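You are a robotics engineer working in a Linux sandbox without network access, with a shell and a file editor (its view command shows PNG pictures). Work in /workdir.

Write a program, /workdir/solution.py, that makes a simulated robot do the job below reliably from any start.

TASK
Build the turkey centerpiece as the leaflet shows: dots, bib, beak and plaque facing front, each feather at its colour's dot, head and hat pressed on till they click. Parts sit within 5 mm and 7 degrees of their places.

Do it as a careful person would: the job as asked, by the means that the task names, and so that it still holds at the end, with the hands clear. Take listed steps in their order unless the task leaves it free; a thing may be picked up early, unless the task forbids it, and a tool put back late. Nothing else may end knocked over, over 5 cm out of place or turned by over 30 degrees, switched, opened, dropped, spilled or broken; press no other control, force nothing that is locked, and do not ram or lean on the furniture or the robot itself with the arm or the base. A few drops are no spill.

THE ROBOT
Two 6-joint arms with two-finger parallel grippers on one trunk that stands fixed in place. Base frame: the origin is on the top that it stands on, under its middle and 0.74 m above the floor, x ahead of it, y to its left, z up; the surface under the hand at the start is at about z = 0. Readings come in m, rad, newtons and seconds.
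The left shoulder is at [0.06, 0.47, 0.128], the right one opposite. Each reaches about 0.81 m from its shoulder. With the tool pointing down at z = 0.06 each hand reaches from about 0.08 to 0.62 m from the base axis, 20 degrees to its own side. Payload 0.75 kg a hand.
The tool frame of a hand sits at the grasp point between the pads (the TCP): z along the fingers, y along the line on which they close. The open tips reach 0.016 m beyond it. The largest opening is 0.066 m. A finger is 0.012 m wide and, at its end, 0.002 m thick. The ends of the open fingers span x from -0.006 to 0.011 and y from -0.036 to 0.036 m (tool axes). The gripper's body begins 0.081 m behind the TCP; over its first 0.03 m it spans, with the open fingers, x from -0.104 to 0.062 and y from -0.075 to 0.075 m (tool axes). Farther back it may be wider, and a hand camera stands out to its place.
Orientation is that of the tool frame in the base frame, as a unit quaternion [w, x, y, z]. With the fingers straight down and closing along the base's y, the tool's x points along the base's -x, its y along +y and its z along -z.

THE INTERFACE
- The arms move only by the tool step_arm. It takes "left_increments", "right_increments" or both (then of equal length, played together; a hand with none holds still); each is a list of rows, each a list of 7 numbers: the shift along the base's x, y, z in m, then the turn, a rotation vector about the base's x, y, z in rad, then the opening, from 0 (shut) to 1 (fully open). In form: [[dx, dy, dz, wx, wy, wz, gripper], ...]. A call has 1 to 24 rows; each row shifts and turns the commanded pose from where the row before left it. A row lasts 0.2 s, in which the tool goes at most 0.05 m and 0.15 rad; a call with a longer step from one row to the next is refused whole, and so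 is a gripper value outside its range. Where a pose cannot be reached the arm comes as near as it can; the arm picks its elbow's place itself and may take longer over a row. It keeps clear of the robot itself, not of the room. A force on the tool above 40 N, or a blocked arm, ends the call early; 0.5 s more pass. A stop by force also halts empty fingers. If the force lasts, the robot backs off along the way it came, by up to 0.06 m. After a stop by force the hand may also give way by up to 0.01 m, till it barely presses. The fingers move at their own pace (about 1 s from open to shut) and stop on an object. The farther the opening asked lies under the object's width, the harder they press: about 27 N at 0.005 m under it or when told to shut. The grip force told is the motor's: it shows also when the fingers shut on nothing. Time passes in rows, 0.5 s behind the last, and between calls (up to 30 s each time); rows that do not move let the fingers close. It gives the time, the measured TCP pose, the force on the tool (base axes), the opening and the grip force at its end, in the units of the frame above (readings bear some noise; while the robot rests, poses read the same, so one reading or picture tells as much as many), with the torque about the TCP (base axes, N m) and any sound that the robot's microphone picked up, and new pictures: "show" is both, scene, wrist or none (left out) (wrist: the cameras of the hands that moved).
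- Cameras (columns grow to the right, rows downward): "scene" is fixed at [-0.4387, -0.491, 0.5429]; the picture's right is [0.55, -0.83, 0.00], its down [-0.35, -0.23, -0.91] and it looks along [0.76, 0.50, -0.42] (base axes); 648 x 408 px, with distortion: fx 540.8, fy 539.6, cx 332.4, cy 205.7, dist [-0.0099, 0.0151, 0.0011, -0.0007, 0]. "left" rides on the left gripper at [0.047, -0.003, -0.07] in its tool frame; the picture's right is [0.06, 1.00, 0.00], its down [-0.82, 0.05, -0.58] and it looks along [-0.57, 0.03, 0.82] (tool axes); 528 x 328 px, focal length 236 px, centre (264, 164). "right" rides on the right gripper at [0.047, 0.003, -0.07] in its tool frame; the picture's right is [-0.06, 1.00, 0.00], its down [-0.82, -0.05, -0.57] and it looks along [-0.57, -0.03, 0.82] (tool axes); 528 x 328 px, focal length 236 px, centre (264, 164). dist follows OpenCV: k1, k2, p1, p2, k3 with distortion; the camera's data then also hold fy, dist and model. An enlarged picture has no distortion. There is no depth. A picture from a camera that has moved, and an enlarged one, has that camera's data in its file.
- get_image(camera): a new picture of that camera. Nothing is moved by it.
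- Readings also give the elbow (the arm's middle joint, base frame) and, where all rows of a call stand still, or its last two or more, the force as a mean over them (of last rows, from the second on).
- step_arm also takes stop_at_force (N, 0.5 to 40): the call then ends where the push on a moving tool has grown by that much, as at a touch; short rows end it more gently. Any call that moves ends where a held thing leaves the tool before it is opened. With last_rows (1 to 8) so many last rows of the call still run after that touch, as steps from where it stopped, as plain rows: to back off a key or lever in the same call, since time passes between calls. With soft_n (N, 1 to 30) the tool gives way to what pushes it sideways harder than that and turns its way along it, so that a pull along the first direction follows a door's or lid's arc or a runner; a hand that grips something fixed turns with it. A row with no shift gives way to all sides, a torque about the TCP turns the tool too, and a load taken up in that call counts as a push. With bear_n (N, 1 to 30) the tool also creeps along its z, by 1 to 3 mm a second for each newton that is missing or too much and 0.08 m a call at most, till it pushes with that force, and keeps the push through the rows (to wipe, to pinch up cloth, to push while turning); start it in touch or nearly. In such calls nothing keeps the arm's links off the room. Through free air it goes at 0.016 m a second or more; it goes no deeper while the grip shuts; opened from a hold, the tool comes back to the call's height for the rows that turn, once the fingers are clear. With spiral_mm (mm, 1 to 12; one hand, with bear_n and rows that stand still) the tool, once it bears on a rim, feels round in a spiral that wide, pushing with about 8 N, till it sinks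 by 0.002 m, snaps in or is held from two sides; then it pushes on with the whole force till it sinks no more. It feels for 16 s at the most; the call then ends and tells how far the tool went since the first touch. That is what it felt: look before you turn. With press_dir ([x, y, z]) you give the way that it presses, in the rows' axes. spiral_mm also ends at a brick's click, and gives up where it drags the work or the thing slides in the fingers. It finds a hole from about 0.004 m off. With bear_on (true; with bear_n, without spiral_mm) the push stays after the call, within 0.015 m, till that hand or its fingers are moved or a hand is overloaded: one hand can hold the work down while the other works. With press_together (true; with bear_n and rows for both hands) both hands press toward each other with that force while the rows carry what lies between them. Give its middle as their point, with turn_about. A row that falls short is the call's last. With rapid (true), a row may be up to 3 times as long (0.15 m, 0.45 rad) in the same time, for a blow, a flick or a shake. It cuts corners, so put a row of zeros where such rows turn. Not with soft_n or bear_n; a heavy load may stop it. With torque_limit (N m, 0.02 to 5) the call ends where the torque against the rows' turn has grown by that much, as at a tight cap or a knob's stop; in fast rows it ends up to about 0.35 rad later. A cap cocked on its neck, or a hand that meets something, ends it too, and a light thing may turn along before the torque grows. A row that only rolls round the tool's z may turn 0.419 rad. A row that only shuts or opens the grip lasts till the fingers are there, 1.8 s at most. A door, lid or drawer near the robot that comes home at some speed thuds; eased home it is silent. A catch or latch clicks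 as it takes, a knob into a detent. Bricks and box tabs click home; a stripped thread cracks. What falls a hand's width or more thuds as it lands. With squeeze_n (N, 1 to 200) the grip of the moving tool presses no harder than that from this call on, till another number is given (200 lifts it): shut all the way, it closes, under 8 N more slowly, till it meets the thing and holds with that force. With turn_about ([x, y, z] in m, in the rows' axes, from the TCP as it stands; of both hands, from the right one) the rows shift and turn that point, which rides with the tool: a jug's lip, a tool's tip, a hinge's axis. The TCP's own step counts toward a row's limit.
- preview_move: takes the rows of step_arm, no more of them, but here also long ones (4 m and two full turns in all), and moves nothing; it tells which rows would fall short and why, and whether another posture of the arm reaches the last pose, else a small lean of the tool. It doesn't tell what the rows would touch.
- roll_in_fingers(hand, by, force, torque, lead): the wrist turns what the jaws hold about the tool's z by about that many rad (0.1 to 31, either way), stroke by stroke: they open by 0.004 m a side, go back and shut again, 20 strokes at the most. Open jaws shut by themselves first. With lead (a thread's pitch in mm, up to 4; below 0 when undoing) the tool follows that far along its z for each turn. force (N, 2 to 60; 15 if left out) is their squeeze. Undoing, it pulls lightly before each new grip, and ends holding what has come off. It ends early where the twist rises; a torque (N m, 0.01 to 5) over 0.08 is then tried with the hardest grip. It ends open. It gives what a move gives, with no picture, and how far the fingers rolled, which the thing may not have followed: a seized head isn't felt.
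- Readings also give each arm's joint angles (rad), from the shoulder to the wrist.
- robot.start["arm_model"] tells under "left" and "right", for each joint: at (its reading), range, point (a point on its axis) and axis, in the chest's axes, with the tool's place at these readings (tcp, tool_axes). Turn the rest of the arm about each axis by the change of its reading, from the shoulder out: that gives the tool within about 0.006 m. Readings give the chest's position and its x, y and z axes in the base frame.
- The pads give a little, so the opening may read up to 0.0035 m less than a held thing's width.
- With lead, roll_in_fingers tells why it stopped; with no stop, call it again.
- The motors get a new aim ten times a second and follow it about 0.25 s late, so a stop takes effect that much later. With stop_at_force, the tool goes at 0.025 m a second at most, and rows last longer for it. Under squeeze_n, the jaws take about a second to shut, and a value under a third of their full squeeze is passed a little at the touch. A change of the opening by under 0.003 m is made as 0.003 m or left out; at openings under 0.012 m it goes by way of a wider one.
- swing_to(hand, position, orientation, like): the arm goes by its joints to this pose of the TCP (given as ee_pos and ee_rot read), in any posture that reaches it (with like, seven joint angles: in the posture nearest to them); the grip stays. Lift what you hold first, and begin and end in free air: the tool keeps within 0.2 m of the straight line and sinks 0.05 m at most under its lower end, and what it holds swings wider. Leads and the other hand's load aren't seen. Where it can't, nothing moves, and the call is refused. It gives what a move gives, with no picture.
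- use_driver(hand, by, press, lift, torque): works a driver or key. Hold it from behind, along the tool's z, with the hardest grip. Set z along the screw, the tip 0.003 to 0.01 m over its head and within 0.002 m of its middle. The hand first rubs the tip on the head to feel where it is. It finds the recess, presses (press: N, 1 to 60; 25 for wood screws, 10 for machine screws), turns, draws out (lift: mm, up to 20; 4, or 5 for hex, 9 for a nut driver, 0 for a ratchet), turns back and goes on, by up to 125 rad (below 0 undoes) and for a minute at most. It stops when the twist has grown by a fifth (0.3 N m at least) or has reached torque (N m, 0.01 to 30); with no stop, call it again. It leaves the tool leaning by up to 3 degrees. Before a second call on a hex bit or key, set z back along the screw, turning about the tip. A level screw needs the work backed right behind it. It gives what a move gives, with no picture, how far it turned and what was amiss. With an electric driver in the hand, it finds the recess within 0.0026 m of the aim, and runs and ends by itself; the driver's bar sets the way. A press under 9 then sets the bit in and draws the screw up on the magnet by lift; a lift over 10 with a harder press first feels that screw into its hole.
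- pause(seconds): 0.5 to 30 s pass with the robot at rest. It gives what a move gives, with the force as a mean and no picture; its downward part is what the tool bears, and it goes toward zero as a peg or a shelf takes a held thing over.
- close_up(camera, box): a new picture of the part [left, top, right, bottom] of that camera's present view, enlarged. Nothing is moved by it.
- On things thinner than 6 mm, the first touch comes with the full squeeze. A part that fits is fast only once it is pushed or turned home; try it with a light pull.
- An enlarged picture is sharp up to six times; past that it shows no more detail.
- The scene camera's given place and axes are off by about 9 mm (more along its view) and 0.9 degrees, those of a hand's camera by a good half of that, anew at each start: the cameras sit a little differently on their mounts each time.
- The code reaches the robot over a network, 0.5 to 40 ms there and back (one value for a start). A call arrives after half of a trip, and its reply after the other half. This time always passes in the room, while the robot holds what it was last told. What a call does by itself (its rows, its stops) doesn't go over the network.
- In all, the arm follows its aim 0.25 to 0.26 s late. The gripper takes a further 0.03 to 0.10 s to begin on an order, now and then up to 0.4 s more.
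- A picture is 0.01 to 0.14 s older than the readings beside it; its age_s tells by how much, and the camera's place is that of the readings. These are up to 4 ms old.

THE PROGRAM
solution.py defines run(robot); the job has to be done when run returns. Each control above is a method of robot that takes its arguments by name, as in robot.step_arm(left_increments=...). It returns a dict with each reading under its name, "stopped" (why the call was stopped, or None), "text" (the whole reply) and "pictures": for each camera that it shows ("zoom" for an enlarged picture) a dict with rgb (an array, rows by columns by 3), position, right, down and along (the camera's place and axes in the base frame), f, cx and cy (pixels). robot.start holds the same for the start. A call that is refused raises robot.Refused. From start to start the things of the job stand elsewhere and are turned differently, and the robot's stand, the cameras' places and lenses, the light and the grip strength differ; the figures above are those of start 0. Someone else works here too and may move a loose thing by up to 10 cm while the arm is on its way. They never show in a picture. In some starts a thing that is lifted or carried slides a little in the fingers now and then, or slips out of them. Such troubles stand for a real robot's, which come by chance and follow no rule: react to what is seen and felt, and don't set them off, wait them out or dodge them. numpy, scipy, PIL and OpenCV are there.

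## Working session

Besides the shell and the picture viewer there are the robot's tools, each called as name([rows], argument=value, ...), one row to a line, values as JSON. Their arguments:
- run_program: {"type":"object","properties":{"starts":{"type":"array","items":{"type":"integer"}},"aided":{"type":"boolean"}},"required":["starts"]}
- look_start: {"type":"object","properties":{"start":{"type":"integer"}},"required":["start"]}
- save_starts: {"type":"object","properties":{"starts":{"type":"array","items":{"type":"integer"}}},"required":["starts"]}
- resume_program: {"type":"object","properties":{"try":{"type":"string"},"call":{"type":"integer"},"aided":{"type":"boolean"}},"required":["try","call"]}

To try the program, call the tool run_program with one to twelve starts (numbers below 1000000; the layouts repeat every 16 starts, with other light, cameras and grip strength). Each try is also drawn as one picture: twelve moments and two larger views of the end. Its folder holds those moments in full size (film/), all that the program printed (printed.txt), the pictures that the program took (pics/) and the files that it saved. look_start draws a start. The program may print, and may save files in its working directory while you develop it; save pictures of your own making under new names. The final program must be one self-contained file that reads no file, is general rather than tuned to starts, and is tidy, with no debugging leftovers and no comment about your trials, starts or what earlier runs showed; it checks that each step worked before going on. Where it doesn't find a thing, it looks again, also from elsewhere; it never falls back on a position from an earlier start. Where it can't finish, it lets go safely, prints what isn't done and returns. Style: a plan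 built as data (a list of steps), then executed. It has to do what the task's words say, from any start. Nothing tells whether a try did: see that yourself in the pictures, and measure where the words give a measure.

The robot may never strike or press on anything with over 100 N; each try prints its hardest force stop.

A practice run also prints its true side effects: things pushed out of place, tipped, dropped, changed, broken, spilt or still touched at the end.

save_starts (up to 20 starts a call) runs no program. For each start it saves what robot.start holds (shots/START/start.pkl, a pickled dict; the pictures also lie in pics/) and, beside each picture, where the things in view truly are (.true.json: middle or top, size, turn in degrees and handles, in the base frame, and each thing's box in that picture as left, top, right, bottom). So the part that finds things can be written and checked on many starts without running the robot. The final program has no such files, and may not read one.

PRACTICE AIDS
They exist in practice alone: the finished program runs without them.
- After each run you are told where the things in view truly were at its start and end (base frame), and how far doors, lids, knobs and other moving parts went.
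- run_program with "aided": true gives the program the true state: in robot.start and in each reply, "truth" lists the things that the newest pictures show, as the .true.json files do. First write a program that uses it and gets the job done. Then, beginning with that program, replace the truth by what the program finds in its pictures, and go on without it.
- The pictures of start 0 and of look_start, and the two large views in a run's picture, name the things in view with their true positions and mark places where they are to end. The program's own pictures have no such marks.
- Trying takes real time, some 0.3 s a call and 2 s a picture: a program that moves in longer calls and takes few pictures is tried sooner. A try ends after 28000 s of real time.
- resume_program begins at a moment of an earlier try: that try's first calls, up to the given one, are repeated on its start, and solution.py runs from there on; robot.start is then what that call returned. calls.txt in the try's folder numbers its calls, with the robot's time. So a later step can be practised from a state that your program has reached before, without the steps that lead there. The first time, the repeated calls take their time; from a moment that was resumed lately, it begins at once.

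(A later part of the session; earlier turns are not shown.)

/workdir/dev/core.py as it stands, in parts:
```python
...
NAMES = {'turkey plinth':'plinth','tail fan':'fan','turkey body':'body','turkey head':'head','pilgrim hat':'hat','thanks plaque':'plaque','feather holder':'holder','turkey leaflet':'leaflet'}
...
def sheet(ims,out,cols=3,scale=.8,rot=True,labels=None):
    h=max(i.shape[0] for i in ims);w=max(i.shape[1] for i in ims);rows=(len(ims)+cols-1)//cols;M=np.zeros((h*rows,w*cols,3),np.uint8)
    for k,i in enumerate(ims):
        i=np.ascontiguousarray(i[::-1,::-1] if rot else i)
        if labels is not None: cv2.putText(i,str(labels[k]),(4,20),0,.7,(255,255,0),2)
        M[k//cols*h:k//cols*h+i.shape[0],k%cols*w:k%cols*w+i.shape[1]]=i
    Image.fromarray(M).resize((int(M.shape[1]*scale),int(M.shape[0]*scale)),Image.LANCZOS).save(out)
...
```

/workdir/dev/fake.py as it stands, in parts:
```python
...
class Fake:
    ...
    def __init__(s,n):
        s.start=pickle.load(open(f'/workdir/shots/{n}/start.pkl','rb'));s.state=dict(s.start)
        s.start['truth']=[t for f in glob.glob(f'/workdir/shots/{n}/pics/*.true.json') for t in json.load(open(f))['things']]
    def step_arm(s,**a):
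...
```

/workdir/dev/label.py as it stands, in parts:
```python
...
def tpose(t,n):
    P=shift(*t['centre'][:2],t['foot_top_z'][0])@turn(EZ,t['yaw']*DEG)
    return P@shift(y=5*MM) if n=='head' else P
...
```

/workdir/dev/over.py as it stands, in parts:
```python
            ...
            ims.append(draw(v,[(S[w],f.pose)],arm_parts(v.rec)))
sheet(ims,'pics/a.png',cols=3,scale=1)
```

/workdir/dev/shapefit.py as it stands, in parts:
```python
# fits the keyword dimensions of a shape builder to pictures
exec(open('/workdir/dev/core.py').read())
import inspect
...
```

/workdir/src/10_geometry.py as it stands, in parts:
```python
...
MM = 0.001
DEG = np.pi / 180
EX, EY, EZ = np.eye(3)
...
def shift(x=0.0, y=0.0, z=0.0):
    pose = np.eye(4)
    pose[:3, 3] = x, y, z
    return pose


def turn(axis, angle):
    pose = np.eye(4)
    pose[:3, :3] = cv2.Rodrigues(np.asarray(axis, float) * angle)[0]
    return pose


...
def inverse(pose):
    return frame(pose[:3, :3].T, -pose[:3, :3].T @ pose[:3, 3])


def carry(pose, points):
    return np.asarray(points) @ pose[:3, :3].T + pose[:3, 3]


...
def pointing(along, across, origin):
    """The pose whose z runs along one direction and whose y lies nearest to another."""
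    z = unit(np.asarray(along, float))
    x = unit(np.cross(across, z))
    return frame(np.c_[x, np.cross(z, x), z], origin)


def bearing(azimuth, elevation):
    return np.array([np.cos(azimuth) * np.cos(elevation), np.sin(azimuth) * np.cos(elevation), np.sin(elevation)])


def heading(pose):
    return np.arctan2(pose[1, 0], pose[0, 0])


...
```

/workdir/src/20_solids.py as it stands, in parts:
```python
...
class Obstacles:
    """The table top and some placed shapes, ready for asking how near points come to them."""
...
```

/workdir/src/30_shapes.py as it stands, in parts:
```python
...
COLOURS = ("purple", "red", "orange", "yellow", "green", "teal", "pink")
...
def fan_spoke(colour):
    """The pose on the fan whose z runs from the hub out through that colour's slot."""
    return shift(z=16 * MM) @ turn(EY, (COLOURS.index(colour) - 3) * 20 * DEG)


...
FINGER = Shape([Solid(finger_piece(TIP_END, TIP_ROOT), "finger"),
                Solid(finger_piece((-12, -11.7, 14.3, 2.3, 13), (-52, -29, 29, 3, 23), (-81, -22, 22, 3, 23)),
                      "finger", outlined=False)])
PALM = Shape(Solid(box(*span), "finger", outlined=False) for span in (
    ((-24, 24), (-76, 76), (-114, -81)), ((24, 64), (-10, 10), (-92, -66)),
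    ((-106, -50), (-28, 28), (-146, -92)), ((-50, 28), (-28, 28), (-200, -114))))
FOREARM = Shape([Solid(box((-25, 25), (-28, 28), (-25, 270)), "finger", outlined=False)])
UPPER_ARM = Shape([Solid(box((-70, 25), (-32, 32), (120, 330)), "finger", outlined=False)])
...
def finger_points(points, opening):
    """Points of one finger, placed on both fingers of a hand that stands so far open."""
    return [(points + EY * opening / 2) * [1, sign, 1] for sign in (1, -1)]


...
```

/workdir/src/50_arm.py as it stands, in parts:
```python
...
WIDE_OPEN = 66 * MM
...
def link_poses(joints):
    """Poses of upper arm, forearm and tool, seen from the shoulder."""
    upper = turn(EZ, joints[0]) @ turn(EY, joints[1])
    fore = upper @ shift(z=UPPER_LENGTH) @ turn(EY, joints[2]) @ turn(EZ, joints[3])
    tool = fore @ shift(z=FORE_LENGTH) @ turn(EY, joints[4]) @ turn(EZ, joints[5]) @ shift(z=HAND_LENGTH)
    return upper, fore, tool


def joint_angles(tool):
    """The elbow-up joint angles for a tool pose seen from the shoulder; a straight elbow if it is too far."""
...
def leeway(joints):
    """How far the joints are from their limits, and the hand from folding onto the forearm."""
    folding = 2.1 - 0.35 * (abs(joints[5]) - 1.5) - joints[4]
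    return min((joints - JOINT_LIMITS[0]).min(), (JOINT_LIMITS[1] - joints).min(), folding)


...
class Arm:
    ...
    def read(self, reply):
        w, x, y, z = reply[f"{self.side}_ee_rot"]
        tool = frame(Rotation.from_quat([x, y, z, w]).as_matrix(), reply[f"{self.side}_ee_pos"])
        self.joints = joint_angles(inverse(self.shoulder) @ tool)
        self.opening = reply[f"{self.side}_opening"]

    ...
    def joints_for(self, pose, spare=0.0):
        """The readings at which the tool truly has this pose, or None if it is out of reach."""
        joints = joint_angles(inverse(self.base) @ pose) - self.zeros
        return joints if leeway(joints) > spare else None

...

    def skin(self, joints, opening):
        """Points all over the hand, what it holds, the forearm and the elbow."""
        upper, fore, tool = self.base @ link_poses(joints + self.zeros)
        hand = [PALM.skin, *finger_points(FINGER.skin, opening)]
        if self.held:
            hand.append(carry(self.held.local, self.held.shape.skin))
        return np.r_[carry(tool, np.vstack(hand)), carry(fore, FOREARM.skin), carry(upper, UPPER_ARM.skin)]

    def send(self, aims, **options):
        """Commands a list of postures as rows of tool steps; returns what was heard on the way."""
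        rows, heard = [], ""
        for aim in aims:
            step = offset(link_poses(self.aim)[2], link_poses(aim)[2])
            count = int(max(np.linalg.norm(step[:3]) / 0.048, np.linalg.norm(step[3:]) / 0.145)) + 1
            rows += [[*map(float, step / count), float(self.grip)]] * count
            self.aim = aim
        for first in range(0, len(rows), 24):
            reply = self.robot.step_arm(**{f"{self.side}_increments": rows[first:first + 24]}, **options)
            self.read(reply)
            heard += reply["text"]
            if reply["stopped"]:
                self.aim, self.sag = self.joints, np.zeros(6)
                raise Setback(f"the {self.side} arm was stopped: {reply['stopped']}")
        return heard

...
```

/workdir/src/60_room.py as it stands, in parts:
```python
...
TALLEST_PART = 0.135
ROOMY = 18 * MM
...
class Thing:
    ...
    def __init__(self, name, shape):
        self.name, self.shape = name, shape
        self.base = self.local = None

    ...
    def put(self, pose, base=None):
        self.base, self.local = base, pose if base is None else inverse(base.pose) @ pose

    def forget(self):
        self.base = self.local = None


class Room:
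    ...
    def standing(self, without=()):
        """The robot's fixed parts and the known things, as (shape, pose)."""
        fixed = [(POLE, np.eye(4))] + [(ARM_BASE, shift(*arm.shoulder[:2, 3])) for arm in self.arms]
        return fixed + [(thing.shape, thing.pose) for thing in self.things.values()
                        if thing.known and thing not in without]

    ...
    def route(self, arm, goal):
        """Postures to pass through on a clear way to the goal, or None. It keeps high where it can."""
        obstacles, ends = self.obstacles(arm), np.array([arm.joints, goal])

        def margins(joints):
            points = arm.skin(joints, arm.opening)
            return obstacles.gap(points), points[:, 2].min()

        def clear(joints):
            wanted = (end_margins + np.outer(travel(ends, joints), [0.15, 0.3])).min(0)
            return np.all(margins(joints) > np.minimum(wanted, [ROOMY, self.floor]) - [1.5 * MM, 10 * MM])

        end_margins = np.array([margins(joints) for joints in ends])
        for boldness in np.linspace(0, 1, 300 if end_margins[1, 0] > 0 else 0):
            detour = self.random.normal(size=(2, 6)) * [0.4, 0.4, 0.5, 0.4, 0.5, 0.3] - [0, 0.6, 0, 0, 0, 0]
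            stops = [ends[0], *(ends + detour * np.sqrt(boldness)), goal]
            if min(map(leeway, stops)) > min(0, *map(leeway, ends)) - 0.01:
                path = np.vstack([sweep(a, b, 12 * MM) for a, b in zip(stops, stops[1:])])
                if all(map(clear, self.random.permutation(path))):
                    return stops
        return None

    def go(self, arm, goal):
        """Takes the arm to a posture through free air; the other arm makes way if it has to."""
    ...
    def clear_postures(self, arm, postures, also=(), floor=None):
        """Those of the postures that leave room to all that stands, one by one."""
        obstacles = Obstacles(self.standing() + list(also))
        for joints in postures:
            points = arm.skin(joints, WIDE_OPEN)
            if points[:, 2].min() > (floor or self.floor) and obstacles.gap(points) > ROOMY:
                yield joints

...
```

```bash
cd /workdir; python3 - <<'EOF'
s=open('src/50_arm.py').read()
a=s.index("    def skin(self");b=s.index("    def send(self")
s=s[:a]+'''    def margins(self, joints, obstacles, opening):
        """How near the arm and what it holds come to the obstacles in a posture, and how low they reach."""
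        upper, fore, tool = self.base @ link_poses(joints + self.zeros)
        hand = [PALM.skin, *finger_points(FINGER.skin, opening)]
        if self.held:
            hand.append(carry(self.held.local, self.held.shape.skin))
        points = np.r_[carry(tool, np.vstack(hand)), carry(fore, FOREARM.skin)]
        return obstacles.gap(np.r_[points, carry(upper, UPPER_ARM.skin)]), points[:, 2].min()

'''+s[b:]
open('src/50_arm.py','w').write(s)
s=open('src/60_room.py').read()
s=s.replace('''        def margins(joints):
            points = arm.skin(joints, arm.opening)
            return obstacles.gap(points), points[:, 2].min()

''','')
s=s.replace("            return np.all(margins(joints) > np.minimum(wanted, [ROOMY, self.floor]) - [1.5 * MM, 10 * MM])","            wanted = np.minimum(wanted, [ROOMY, self.floor]) - [1.5 * MM, 10 * MM]\n            return np.all(arm.margins(joints, obstacles, arm.opening) > wanted)")
s=s.replace("np.array([margins(joints) for joints in ends])","np.array([arm.margins(joints, obstacles, arm.opening) for joints in ends])")
s=s.replace('''            points = arm.skin(joints, WIDE_OPEN)
            if points[:, 2].min() > (floor or self.floor) and obstacles.gap(points) > ROOMY:
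''','''            gap, lowest = arm.margins(joints, obstacles, WIDE_OPEN)
            if gap > ROOMY and lowest > (floor or self.floor):
''')
open('src/60_room.py','w').write(s)
EOF
cat > src/70_grips.py <<'EOF'


# ---------------------------------------------------------------- where to hold a part

ALL_ROUND = range(0, 360, 15)
FACES = (90, 270)
FINGER_ROOM = 8 * MM


@dataclass
class Grip:
    """The tool's pose in a part's frame, the part's width there, and how much this hold is to be shunned."""
    pose: np.ndarray
    width: float
    fault: float

    @property
    def gape(self):
        return min(self.width + 2 * FINGER_ROOM, WIDE_OPEN)


def pinches(point, width, azimuths, lean, overlap, fault=0.0):
    """Grips that close level on a point, the fingers leaning by up to so many degrees
    and their tips reaching overlap beyond it. Lengths are in millimetres."""
    grips = []
    for azimuth, angle in itertools.product(azimuths, range(-lean, lean + 1, 10)):
        across = bearing(azimuth * DEG, 0)
        along = carry(turn(across, angle * DEG), -EZ)
        pose = pointing(along, across, np.array(point) * MM) @ shift(-3 * MM, 0, (overlap - 16) * MM)
        grips.append(Grip(pose, width * MM, fault + (angle / 90) ** 2))
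    return grips


GRIPS = {
    "plinth": pinches((0, 29.2, 27), 33.5, FACES, 0, 4) + pinches((0, -35, 27), 37, FACES, 0, 4, 0.3),
    "fan": pinches((0, 0, 62), 18.6, FACES, 40, 12),
    "feather": pinches((0, 0, 88), 7.1, FACES, 50, 12),
    "body": pinches((0, 0, 79), 19.2, ALL_ROUND, 50, 4),
    "head": pinches((0, 0, 16), 38, (0, 15, 30, 150, 165, 180, 195, 210, 330, 345), 50, 8),
    "hat": pinches((0, 0, 15), 25.3, ALL_ROUND, 50, 6),
    "plaque": [grip for x in (-45, -30, 0, 30, 45) for grip in pinches((x, 0, 27), 12, FACES, 50, 6, abs(x) / 150)],
}


def stand_off(tool):
    """Where the tool waits before it goes in, and after it has let go."""
    return shift(z=25 * MM) @ tool @ shift(z=-50 * MM)


def way_in(tool):
    return [stand_off(tool), tool @ shift(z=-22 * MM), tool]


def best_of(room, thing, options):
    """The best option that the arm can reach with room to spare, or None.
    An option is (arm, grip, the tool poses that it takes, ...)."""
    obstacles, ranked, best = Obstacles(room.standing([thing])), [], (-np.inf, None)
    for option in options:
        arm, grip, tools = option[:3]
        postures = list(itertools.takewhile(lambda joints: joints is not None, (arm.joints_for(t, 0.03) for t in tools)))
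        if len(postures) == len(tools):
            ranked.append((4 * min(0.25, *map(leeway, postures)) - grip.fault, postures, option))
    for merit, postures, option in sorted(ranked, key=lambda entry: -entry[0]):
        if merit + 1 <= best[0]:
            break
        gap = 12 * MM
        for joints in postures:
            if gap > 2.5 * MM:
                gap = min(gap, option[0].margins(joints, obstacles, option[1].gape)[0])
        if gap > 2.5 * MM and merit + gap / (12 * MM) > best[0]:
            best = merit + gap / (12 * MM), option
    return best[1]


def ways_to_carry(room, thing, start, goals, depth):
    """Options for taking a thing at one pose and setting it down at any of the goals, so deep."""
    for arm, grip in itertools.product(room.arms, GRIPS[thing.kind]):
        taking = way_in(start @ grip.pose)
        if all(arm.joints_for(tool, 0.03) is not None for tool in taking):
            for goal in goals:
                above = goal @ shift(z=depth + 30 * MM) @ grip.pose
                yield arm, grip, [above, *way_in(goal @ grip.pose), *taking], goal
EOF
python3 - <<'EOF'
s=open('/workdir/src/60_room.py').read()
s=s.replace('''        self.name, self.shape = name, shape
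''','''        self.name, self.kind, self.shape = name, name.split()[-1], shape
''')
open('/workdir/src/60_room.py','w').write(s)
EOF
cat > dev/offline.py <<'EOF'
exec(open('/workdir/dev/core.py').read())
class R0:
    def __init__(s,n): s.start=pickle.load(open(f'/workdir/shots/{n}/start.pkl','rb'))
def layout(n):
    room=Room(R0(n));T={}
    for f in glob.glob(f'/workdir/shots/{n}/pics/*.true.json'):
        for t in json.load(open(f))['things']: T[NAMES.get(t['name'],t['name'])]=t
    for k,t in T.items():
        if k in room.things:
            P=shift(*t['centre'][:2],t['foot_top_z'][0])@turn(EZ,t['yaw']*DEG)
            room.things[k].put(P@shift(y=5*MM) if k=='head' else P)
    room.floor=TALLEST_PART
    return room
JOBS=[('fan','plinth',shift(0,56*MM,18*MM),14*MM,1)]+[(c+' feather','fan',fan_spoke(c)@shift(z=46*MM),20*MM,2) for c in 'yellow green orange red purple teal pink'.split()]+[('body','plinth',shift(0,-2*MM,20*MM),12*MM,1),('head','body',shift(z=84*MM),7*MM,1),('hat','head',shift(z=35.7*MM),7*MM,24),('plaque','plinth',shift(0,-60*MM,20*MM),12*MM,1)]
EOF
cat > dev/c1.py <<'EOF'
# which plinth poses let every part be put in (placing side only)
exec(open('dev/offline.py').read())
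room=layout(0)
for t in room.things.values(): t.forget()
T=room.things
def ok(P):
    for t in T.values(): t.forget()
    T['plinth'].put(P);worst=9
    for n,b,seat,d,sym in JOBS:
        goal=T[b].pose@seat
        if n in('fan','purple feather','pink feather','yellow feather','hat','plaque','head','body'):
            arms=room.arms[:1] if 'feather' in n else room.arms[1:]
            opts=[(a,g,[goal@shift(z=d+.03)@g.pose,*way_in(goal@g.pose)]) for a in arms for g in GRIPS[T[n].kind] if 'feather' not in n or g.fault<.2]
            o=best_of(room,T[n],opts)
            if o is None: return n[:2]
            worst=min(worst,min(leeway(o[0].joints_for(t)) for t in o[2]))
        T[n].put(goal,T[b])
    return '%2d'%(worst*100)
for az in (-120,-90,-60,-30,0,180):
    print('front',az)
    for x in (.36,.31,.26,.21):
        print('  x',x,' '.join(ok(shift(x,y,0)@turn(EZ,(az+90)*DEG)) for y in (.15,.1,.05,0,-.05,-.1)),flush=True)
EOF
time python3 dev/c1.py
```

```text
front -120
  x 0.36 fa fa fa fa fa pi
  x 0.31 fa fa fa fa pi pi
  x 0.26 fa fa fa pi pi pi
  x 0.21 fa fa fa pi pi pi
front -90
  x 0.36 fa fa fa pi pi pi
  x 0.31 fa fa fa pi pi pi
  x 0.26 fa fa fa pi pi pi
  x 0.21 fa fa fa pu pu pu
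front -60
  x 0.36 fa 16 26  3 ye ye
  x 0.31 fa 23 25 22 pu ye
  x 0.26 fa 26 20 26 pu pu
  x 0.21 fa pu pu pu pu pu
front -30
  x 0.36 he  9 pu pu pu pu
  x 0.31 he 18 pu pu pu pu
  x 0.26 26 18 pu pu pu pu
  x 0.21 27 pu pu pu pu pu
front 0
  x 0.36 pu pu pu pu pu pu
  x 0.31 pu pu pu pu pu pu
  x 0.26 pu pu pu pu pu pu
  x 0.21 he pu pu pu pu pu
front 180
  x 0.36 fa pi pi pi pi ye
  x 0.31 pi pi pi pi pi pi
  x 0.26 pi pi pi pi pi pi
  x 0.21 pi pi pi pi pi pi
real	0m3.934s
user	0m4.046s
sys	0m0.052s
```

```bash
cd /workdir; cat > dev/c2.py <<'EOF'
exec(open('dev/offline.py').read())
room=layout(0)
T=room.things
def ok(P):
    for t in T.values(): t.forget()
    T['plinth'].put(P);worst=0
    for n,b,seat,d,sym in JOBS:
        goal=T[b].pose@seat
        if n in('purple feather','pink feather','yellow feather'):
            for lean in (0,10,20,30,40,50,60):
                G=[g for g in pinches((0,0,88),7.1,FACES,60,12) if abs(g.fault-(lean/90)**2)<1e-6]
                o=best_of(room,T[n],[(a,g,[goal@shift(z=d+.02)@g.pose,goal@g.pose,goal@g.pose@shift(z=-.03)]) for a in room.arms[:1] for g in G])
                if o: worst=max(worst,lean);break
            else: return n[:2]
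        T[n].put(goal,T[b])
        if n=='pink feather': break
    return '%2d'%worst
for x in (.36,.32,.28,.24):
    print('x',x,' | '.join(' '.join(ok(shift(x,y,0)@turn(EZ,(az+90)*DEG)) for y in (.1,.05,0,-.05,-.1)) for az in (-85,-75,-65,-55,-45,-35)),flush=True)
ims=[]
for n in range(16):
    room=layout(n);im=np.full((400,560,3),255,np.uint8)
    def px(p): return np.c_[280-p[:,1]*450,380-p[:,0]*450].astype(np.int32)
    for s,p in room.standing():
        for so in s.solids[:1]: cv2.polylines(im,[cv2.convexHull(px(carry(p,so.points)))],True,(0,0,0),1)
    for k,t in room.things.items():
        if t.known and t.kind!='feather':
            a=px(carry(t.pose,[[0,0,0],[0,-.05,0]]));cv2.line(im,tuple(map(int,a[0])),tuple(map(int,a[1])),(255,0,0),1);cv2.putText(im,k[:4],tuple(map(int,a[0])),0,.4,(0,0,255),1)
    cv2.polylines(im,[cv2.convexHull(px(carry(shift(.3,.03)@turn(EZ,30*DEG),room.things['plinth'].shape.points)))],True,(0,200,0),1)
    ims.append(im)
sheet(ims,'pics/a.png',cols=4,scale=.75,rot=False,labels=range(16))
EOF
time python3 dev/c2.py
```

```text
x 0.36 50 pi pi pi pi | 40 50 pi pi ye | 20 30 50 pi ye | 10  0 30 pu ye |  0 30 pu pu pu | 30 50 pu pu pu
x 0.32 40 50 pi pi pi | 30 40 50 pi pi | 10 10 20 50 ye | 20  0 30 pu pu | 10 30 pu pu pu | 30 50 pu pu pu
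x 0.28 30 40 50 pi pi | 10 20 30 50 pi | 20 30 30 40 pu | 20 30 30 pu pu | 20 30 50 pu pu | 30 50 pu pu pu
x 0.24 20 20 40 pi pi | 10 40 50 40 pi | 30 50 40 40 pu | 40 40 40 pu pu | 40 40 50 pu pu | 30 40 pu pu pu
real	0m3.392s
user	0m3.482s
sys	0m0.052s
```

View /workdir/pics/a.png

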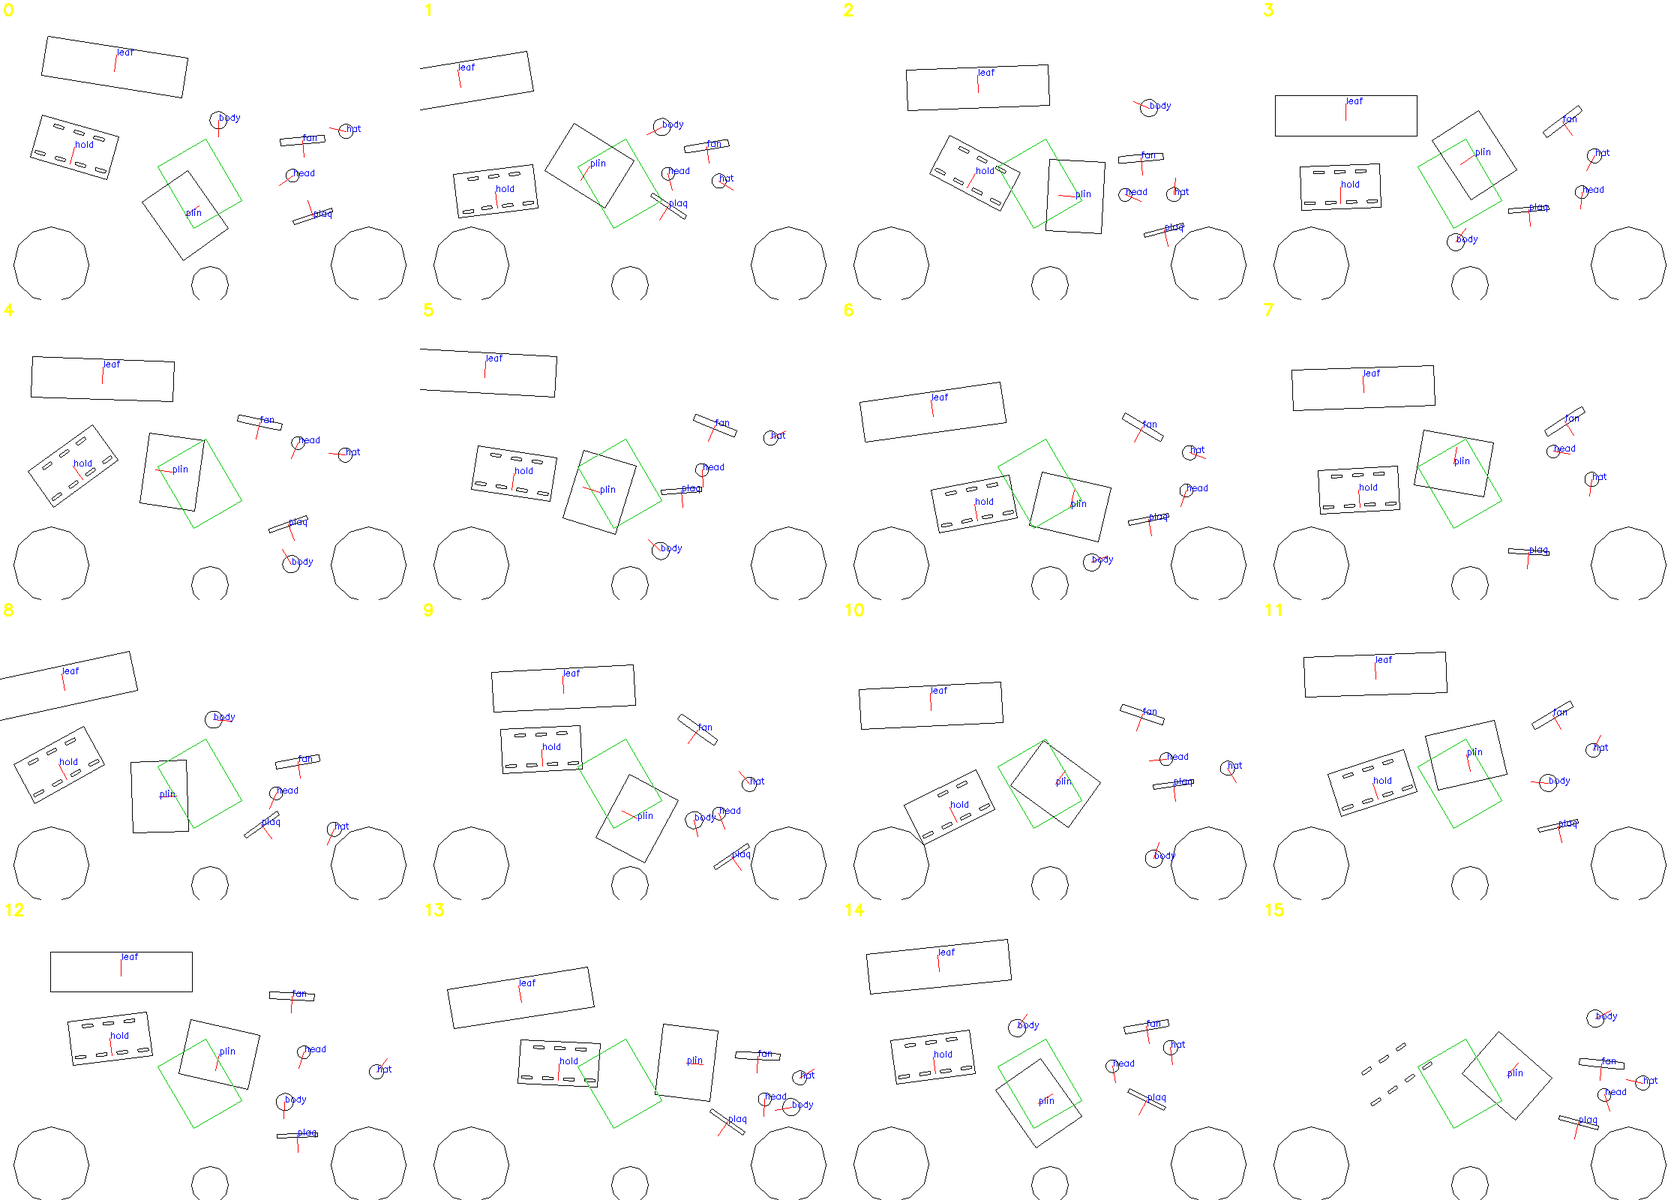

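```bash
cd /workdir; cat > dev/c3.py <<'EOF'
exec(open('dev/offline.py').read())
def variants(goal,sym): return [goal@turn(EZ,k*2*np.pi/sym) for k in range(sym)]
def sim(room,P,verbose=False):
    T=room.things;keep={n:(t.base,t.local) for n,t in T.items()};out=[]
    try:
        T['plinth'].put(P)
        for n,b,seat,d,sym in JOBS:
            goal=T[b].pose@seat
            o=best_of(room,T[n],ways_to_carry(room,T[n],T[n].pose,variants(goal,sym),d)) if T[n].known else None
            if o is None:
                if 'feather' in n: return None
                o2=best_of(room,T[n],[(a,g,[goal@shift(z=d+.03)@g.pose,*way_in(goal@g.pose)]) for a in room.arms for g in GRIPS[T[n].kind]])
                if o2 is None: return None
                out.append(n[:4]+(':RE' if T[n].known else ':??'))
            else: out.append('%s:%s%d'%(n[:4],o[0].side[0],np.degrees(np.arccos(-o[1].pose[2,2]))+.1))
            T[n].put(goal,T[b])
        return out
    finally:
        for n,t in T.items(): t.base,t.local=keep[n]
for n in range(16):
    room=layout(n);T=room.things;t0=time.time()
    if not T['holder'].known: T['holder'].put(T['purple feather'].pose@shift(0,-.045,-.006))
    ob=Obstacles(room.standing([T['plinth']]));sk=T['plinth'].shape.skin;sk=sk[sk[:,2]>.02]
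    C=[(np.hypot(x-.31,y-.05)+abs(da)*.002,shift(x,y)@turn(EZ,np.arctan2(y-.47,x-.06)+(90+da)*DEG)) for x in np.arange(.22,.4,.01) for y in np.arange(-.1,.12,.01) for da in (-10,-5,0,5)]
    k=0
    for c,P in sorted(C,key=lambda e:e[0]):
        if ob.gap(carry(P,sk))<.018: continue
        k+=1;r=sim(room,P)
        if r or k>30: break
    print(n,k,P[:2,3],int(heading(P)/DEG-90),r and ' '.join(r),'%.1f'%(time.time()-t0),flush=True)
EOF
time python3 dev/c3.py
```

```text
0 1 [0.31 0.05] -59 fan:r20 yell:l0 gree:l0 oran:l0 red :l10 purp:l30 teal:l10 pink:l20 body:r30 head:r20 hat:r20 plaq:r10 3.0
1 1 [0.33 0.07] -55 fan:r30 yell:l0 gree:l0 oran:l10 red :l0 purp:l20 teal:l0 pink:l20 body:RE head:r20 hat:r30 plaq:l20 2.7
2 1 [ 0.34 -0.02] -60 fan:r10 yell:r40 gree:l40 oran:l40 red :r50 purp:l50 teal:l50 pink:l50 body:r20 head:r10 hat:r10 plaq:r20 3.8
3 1 [0.31 0.05] -59 fan:r20 yell:l0 gree:l0 oran:l0 red :l10 purp:l30 teal:l20 pink:l40 body:l10 head:r20 hat:r20 plaq:r20 3.4
4 1 [0.31 0.05] -59 fan:RE yell:l0 gree:l0 oran:l0 red :l10 purp:l30 teal:l10 pink:l20 body:r20 head:r20 hat:r20 plaq:r20 3.2
5 1 [0.31 0.05] -59 fan:r20 yell:l0 gree:l0 oran:l0 red :l10 purp:l30 teal:l10 pink:l20 body:r20 head:r20 hat:r20 plaq:r10 3.3
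6 1 [0.33 0.01] -59 fan:r20 yell:l10 gree:l0 oran:l0 red :l20 purp:l30 teal:l20 pink:l40 body:r10 head:r10 hat:r20 plaq:r20 4.0
7 1 [0.31 0.05] -59 fan:r20 yell:l0 gree:l0 oran:l0 red :l10 purp:l30 teal:l10 pink:l20 body:?? head:r20 hat:r20 plaq:r20 3.1
8 1 [0.31 0.05] -59 fan:r20 yell:l0 gree:l0 oran:l0 red :l10 purp:l30 teal:l10 pink:l20 body:r20 head:r20 hat:r30 plaq:r20 1.7
9 1 [ 0.31 -0.  ] -61 fan:r10 yell:l0 gree:l0 oran:l0 red :l20 purp:l30 teal:l20 pink:l30 body:r10 head:r10 hat:r10 plaq:r20 4.0
10 31 [0.32 0.03] -59 None 2.7
11 1 [0.31 0.04] -59 fan:r20 yell:l0 gree:l10 oran:l0 red :l10 purp:l30 teal:l10 pink:l20 body:r20 head:?? hat:r20 plaq:r20 3.0
12 1 [0.31 0.05] -59 fan:RE yell:l0 gree:l0 oran:l0 red :l10 purp:l30 teal:l10 pink:l20 body:r20 head:r20 hat:r20 plaq:r20 2.7
13 2 [ 0.3  -0.05] -65 fan:r0 yell:r50 gree:l40 oran:l50 red :r40 purp:l50 teal:l50 pink:l50 body:r10 head:r0 hat:r0 plaq:r20 5.5
14 1 [0.31 0.05] -59 fan:r20 yell:l0 gree:l0 oran:l0 red :l10 purp:l30 teal:l10 pink:l20 body:l10 head:r20 hat:r20 plaq:r20 3.0
15 1 [0.24 0.01] -68 fan:r10 yell:l0 gree:l0 oran:l0 red :l10 purp:l50 teal:l10 pink:l20 body:r10 head:r0 hat:r10 plaq:r20 4.2
real	0m53.937s
user	0m51.513s
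sys	0m2.483s
```

```bash
cd /workdir; cat > dev/c4.py <<'EOF'
exec(open('dev/offline.py').read())
room=layout(10);T=room.things;arm=room.arms[0]
for c in COLOURS:
    t=T[c+' feather'];ob=Obstacles(room.standing([t]));s=''
    for g in GRIPS['feather']:
        Q=[joint_angles(inverse(arm.base)@p) for p in way_in(t.pose@g.pose)];lw=min(map(leeway,Q))
        s+=' %3d'%(min(arm.margins(q,ob,g.gape)[0] for q in Q)*1000) if lw>.03 else '   .'
    print('%-7s'%c,t.pose[:2,3],s)
T['plinth'].put(shift(.31,.05)@turn(EZ,31*DEG))
for n,b,seat,d,sym in JOBS[:8]:
    goal=T[b].pose@seat;t=T[n];ob=Obstacles(room.standing([t]))
    if n!='fan':
      for flip in (0,1):
        s=''
        for g in GRIPS['feather']:
            G=goal@turn(EZ,flip*np.pi)
            Q=[joint_angles(inverse(arm.base)@p) for p in [G@shift(z=.05)@g.pose]+way_in(G@g.pose)];lw=min(map(leeway,Q))
            s+=' %3d'%(min(arm.margins(q,ob,g.gape)[0] for q in Q)*1000) if lw>.03 else '   .'
        print('%-7s'%n[:6],'           ',s)
    t.put(goal,T[b])
EOF
python3 dev/c4.py
```

```text
purple  [0.27 0.32]   13  28  36  38  36  31  22  14  10  10  10   .   .   .   .  27  35  39  38  36  22  10
red     [0.2  0.25]    .   5  10  17  26  31  23  14  10   9   .   .   .   .   .   .   .   .   .   6  -3   .
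orange  [0.15 0.36]    .   .   .  -6   6  19  22  14   6  -3  -3   .   .   .   .   .  24   4 -18   .   .   .
yellow  [0.3  0.26]    0   4  10  17  27  35  39  38  36  35   .   .   .   .   .  36  31  22  14  10  10  10
green   [0.23 0.19]    .   .   9  17  27  36  39  38  36  35   .   .   .   .   .   .   .   .   .   6   .   .Traceback (most recent call last):
  File "/workdir/dev/c4.py", line 6, in <module>
    Q=[joint_angles(inverse(arm.base)@p) for p in way_in(t.pose@g.pose)];lw=min(map(leeway,Q))
                                                         ~~~~~~^~~~~~~
ValueError: matmul: Input operand 0 does not have enough dimensions (has 0, gufunc core with signature (n?,k),(k,m?)->(n?,m?) requires 1)
```

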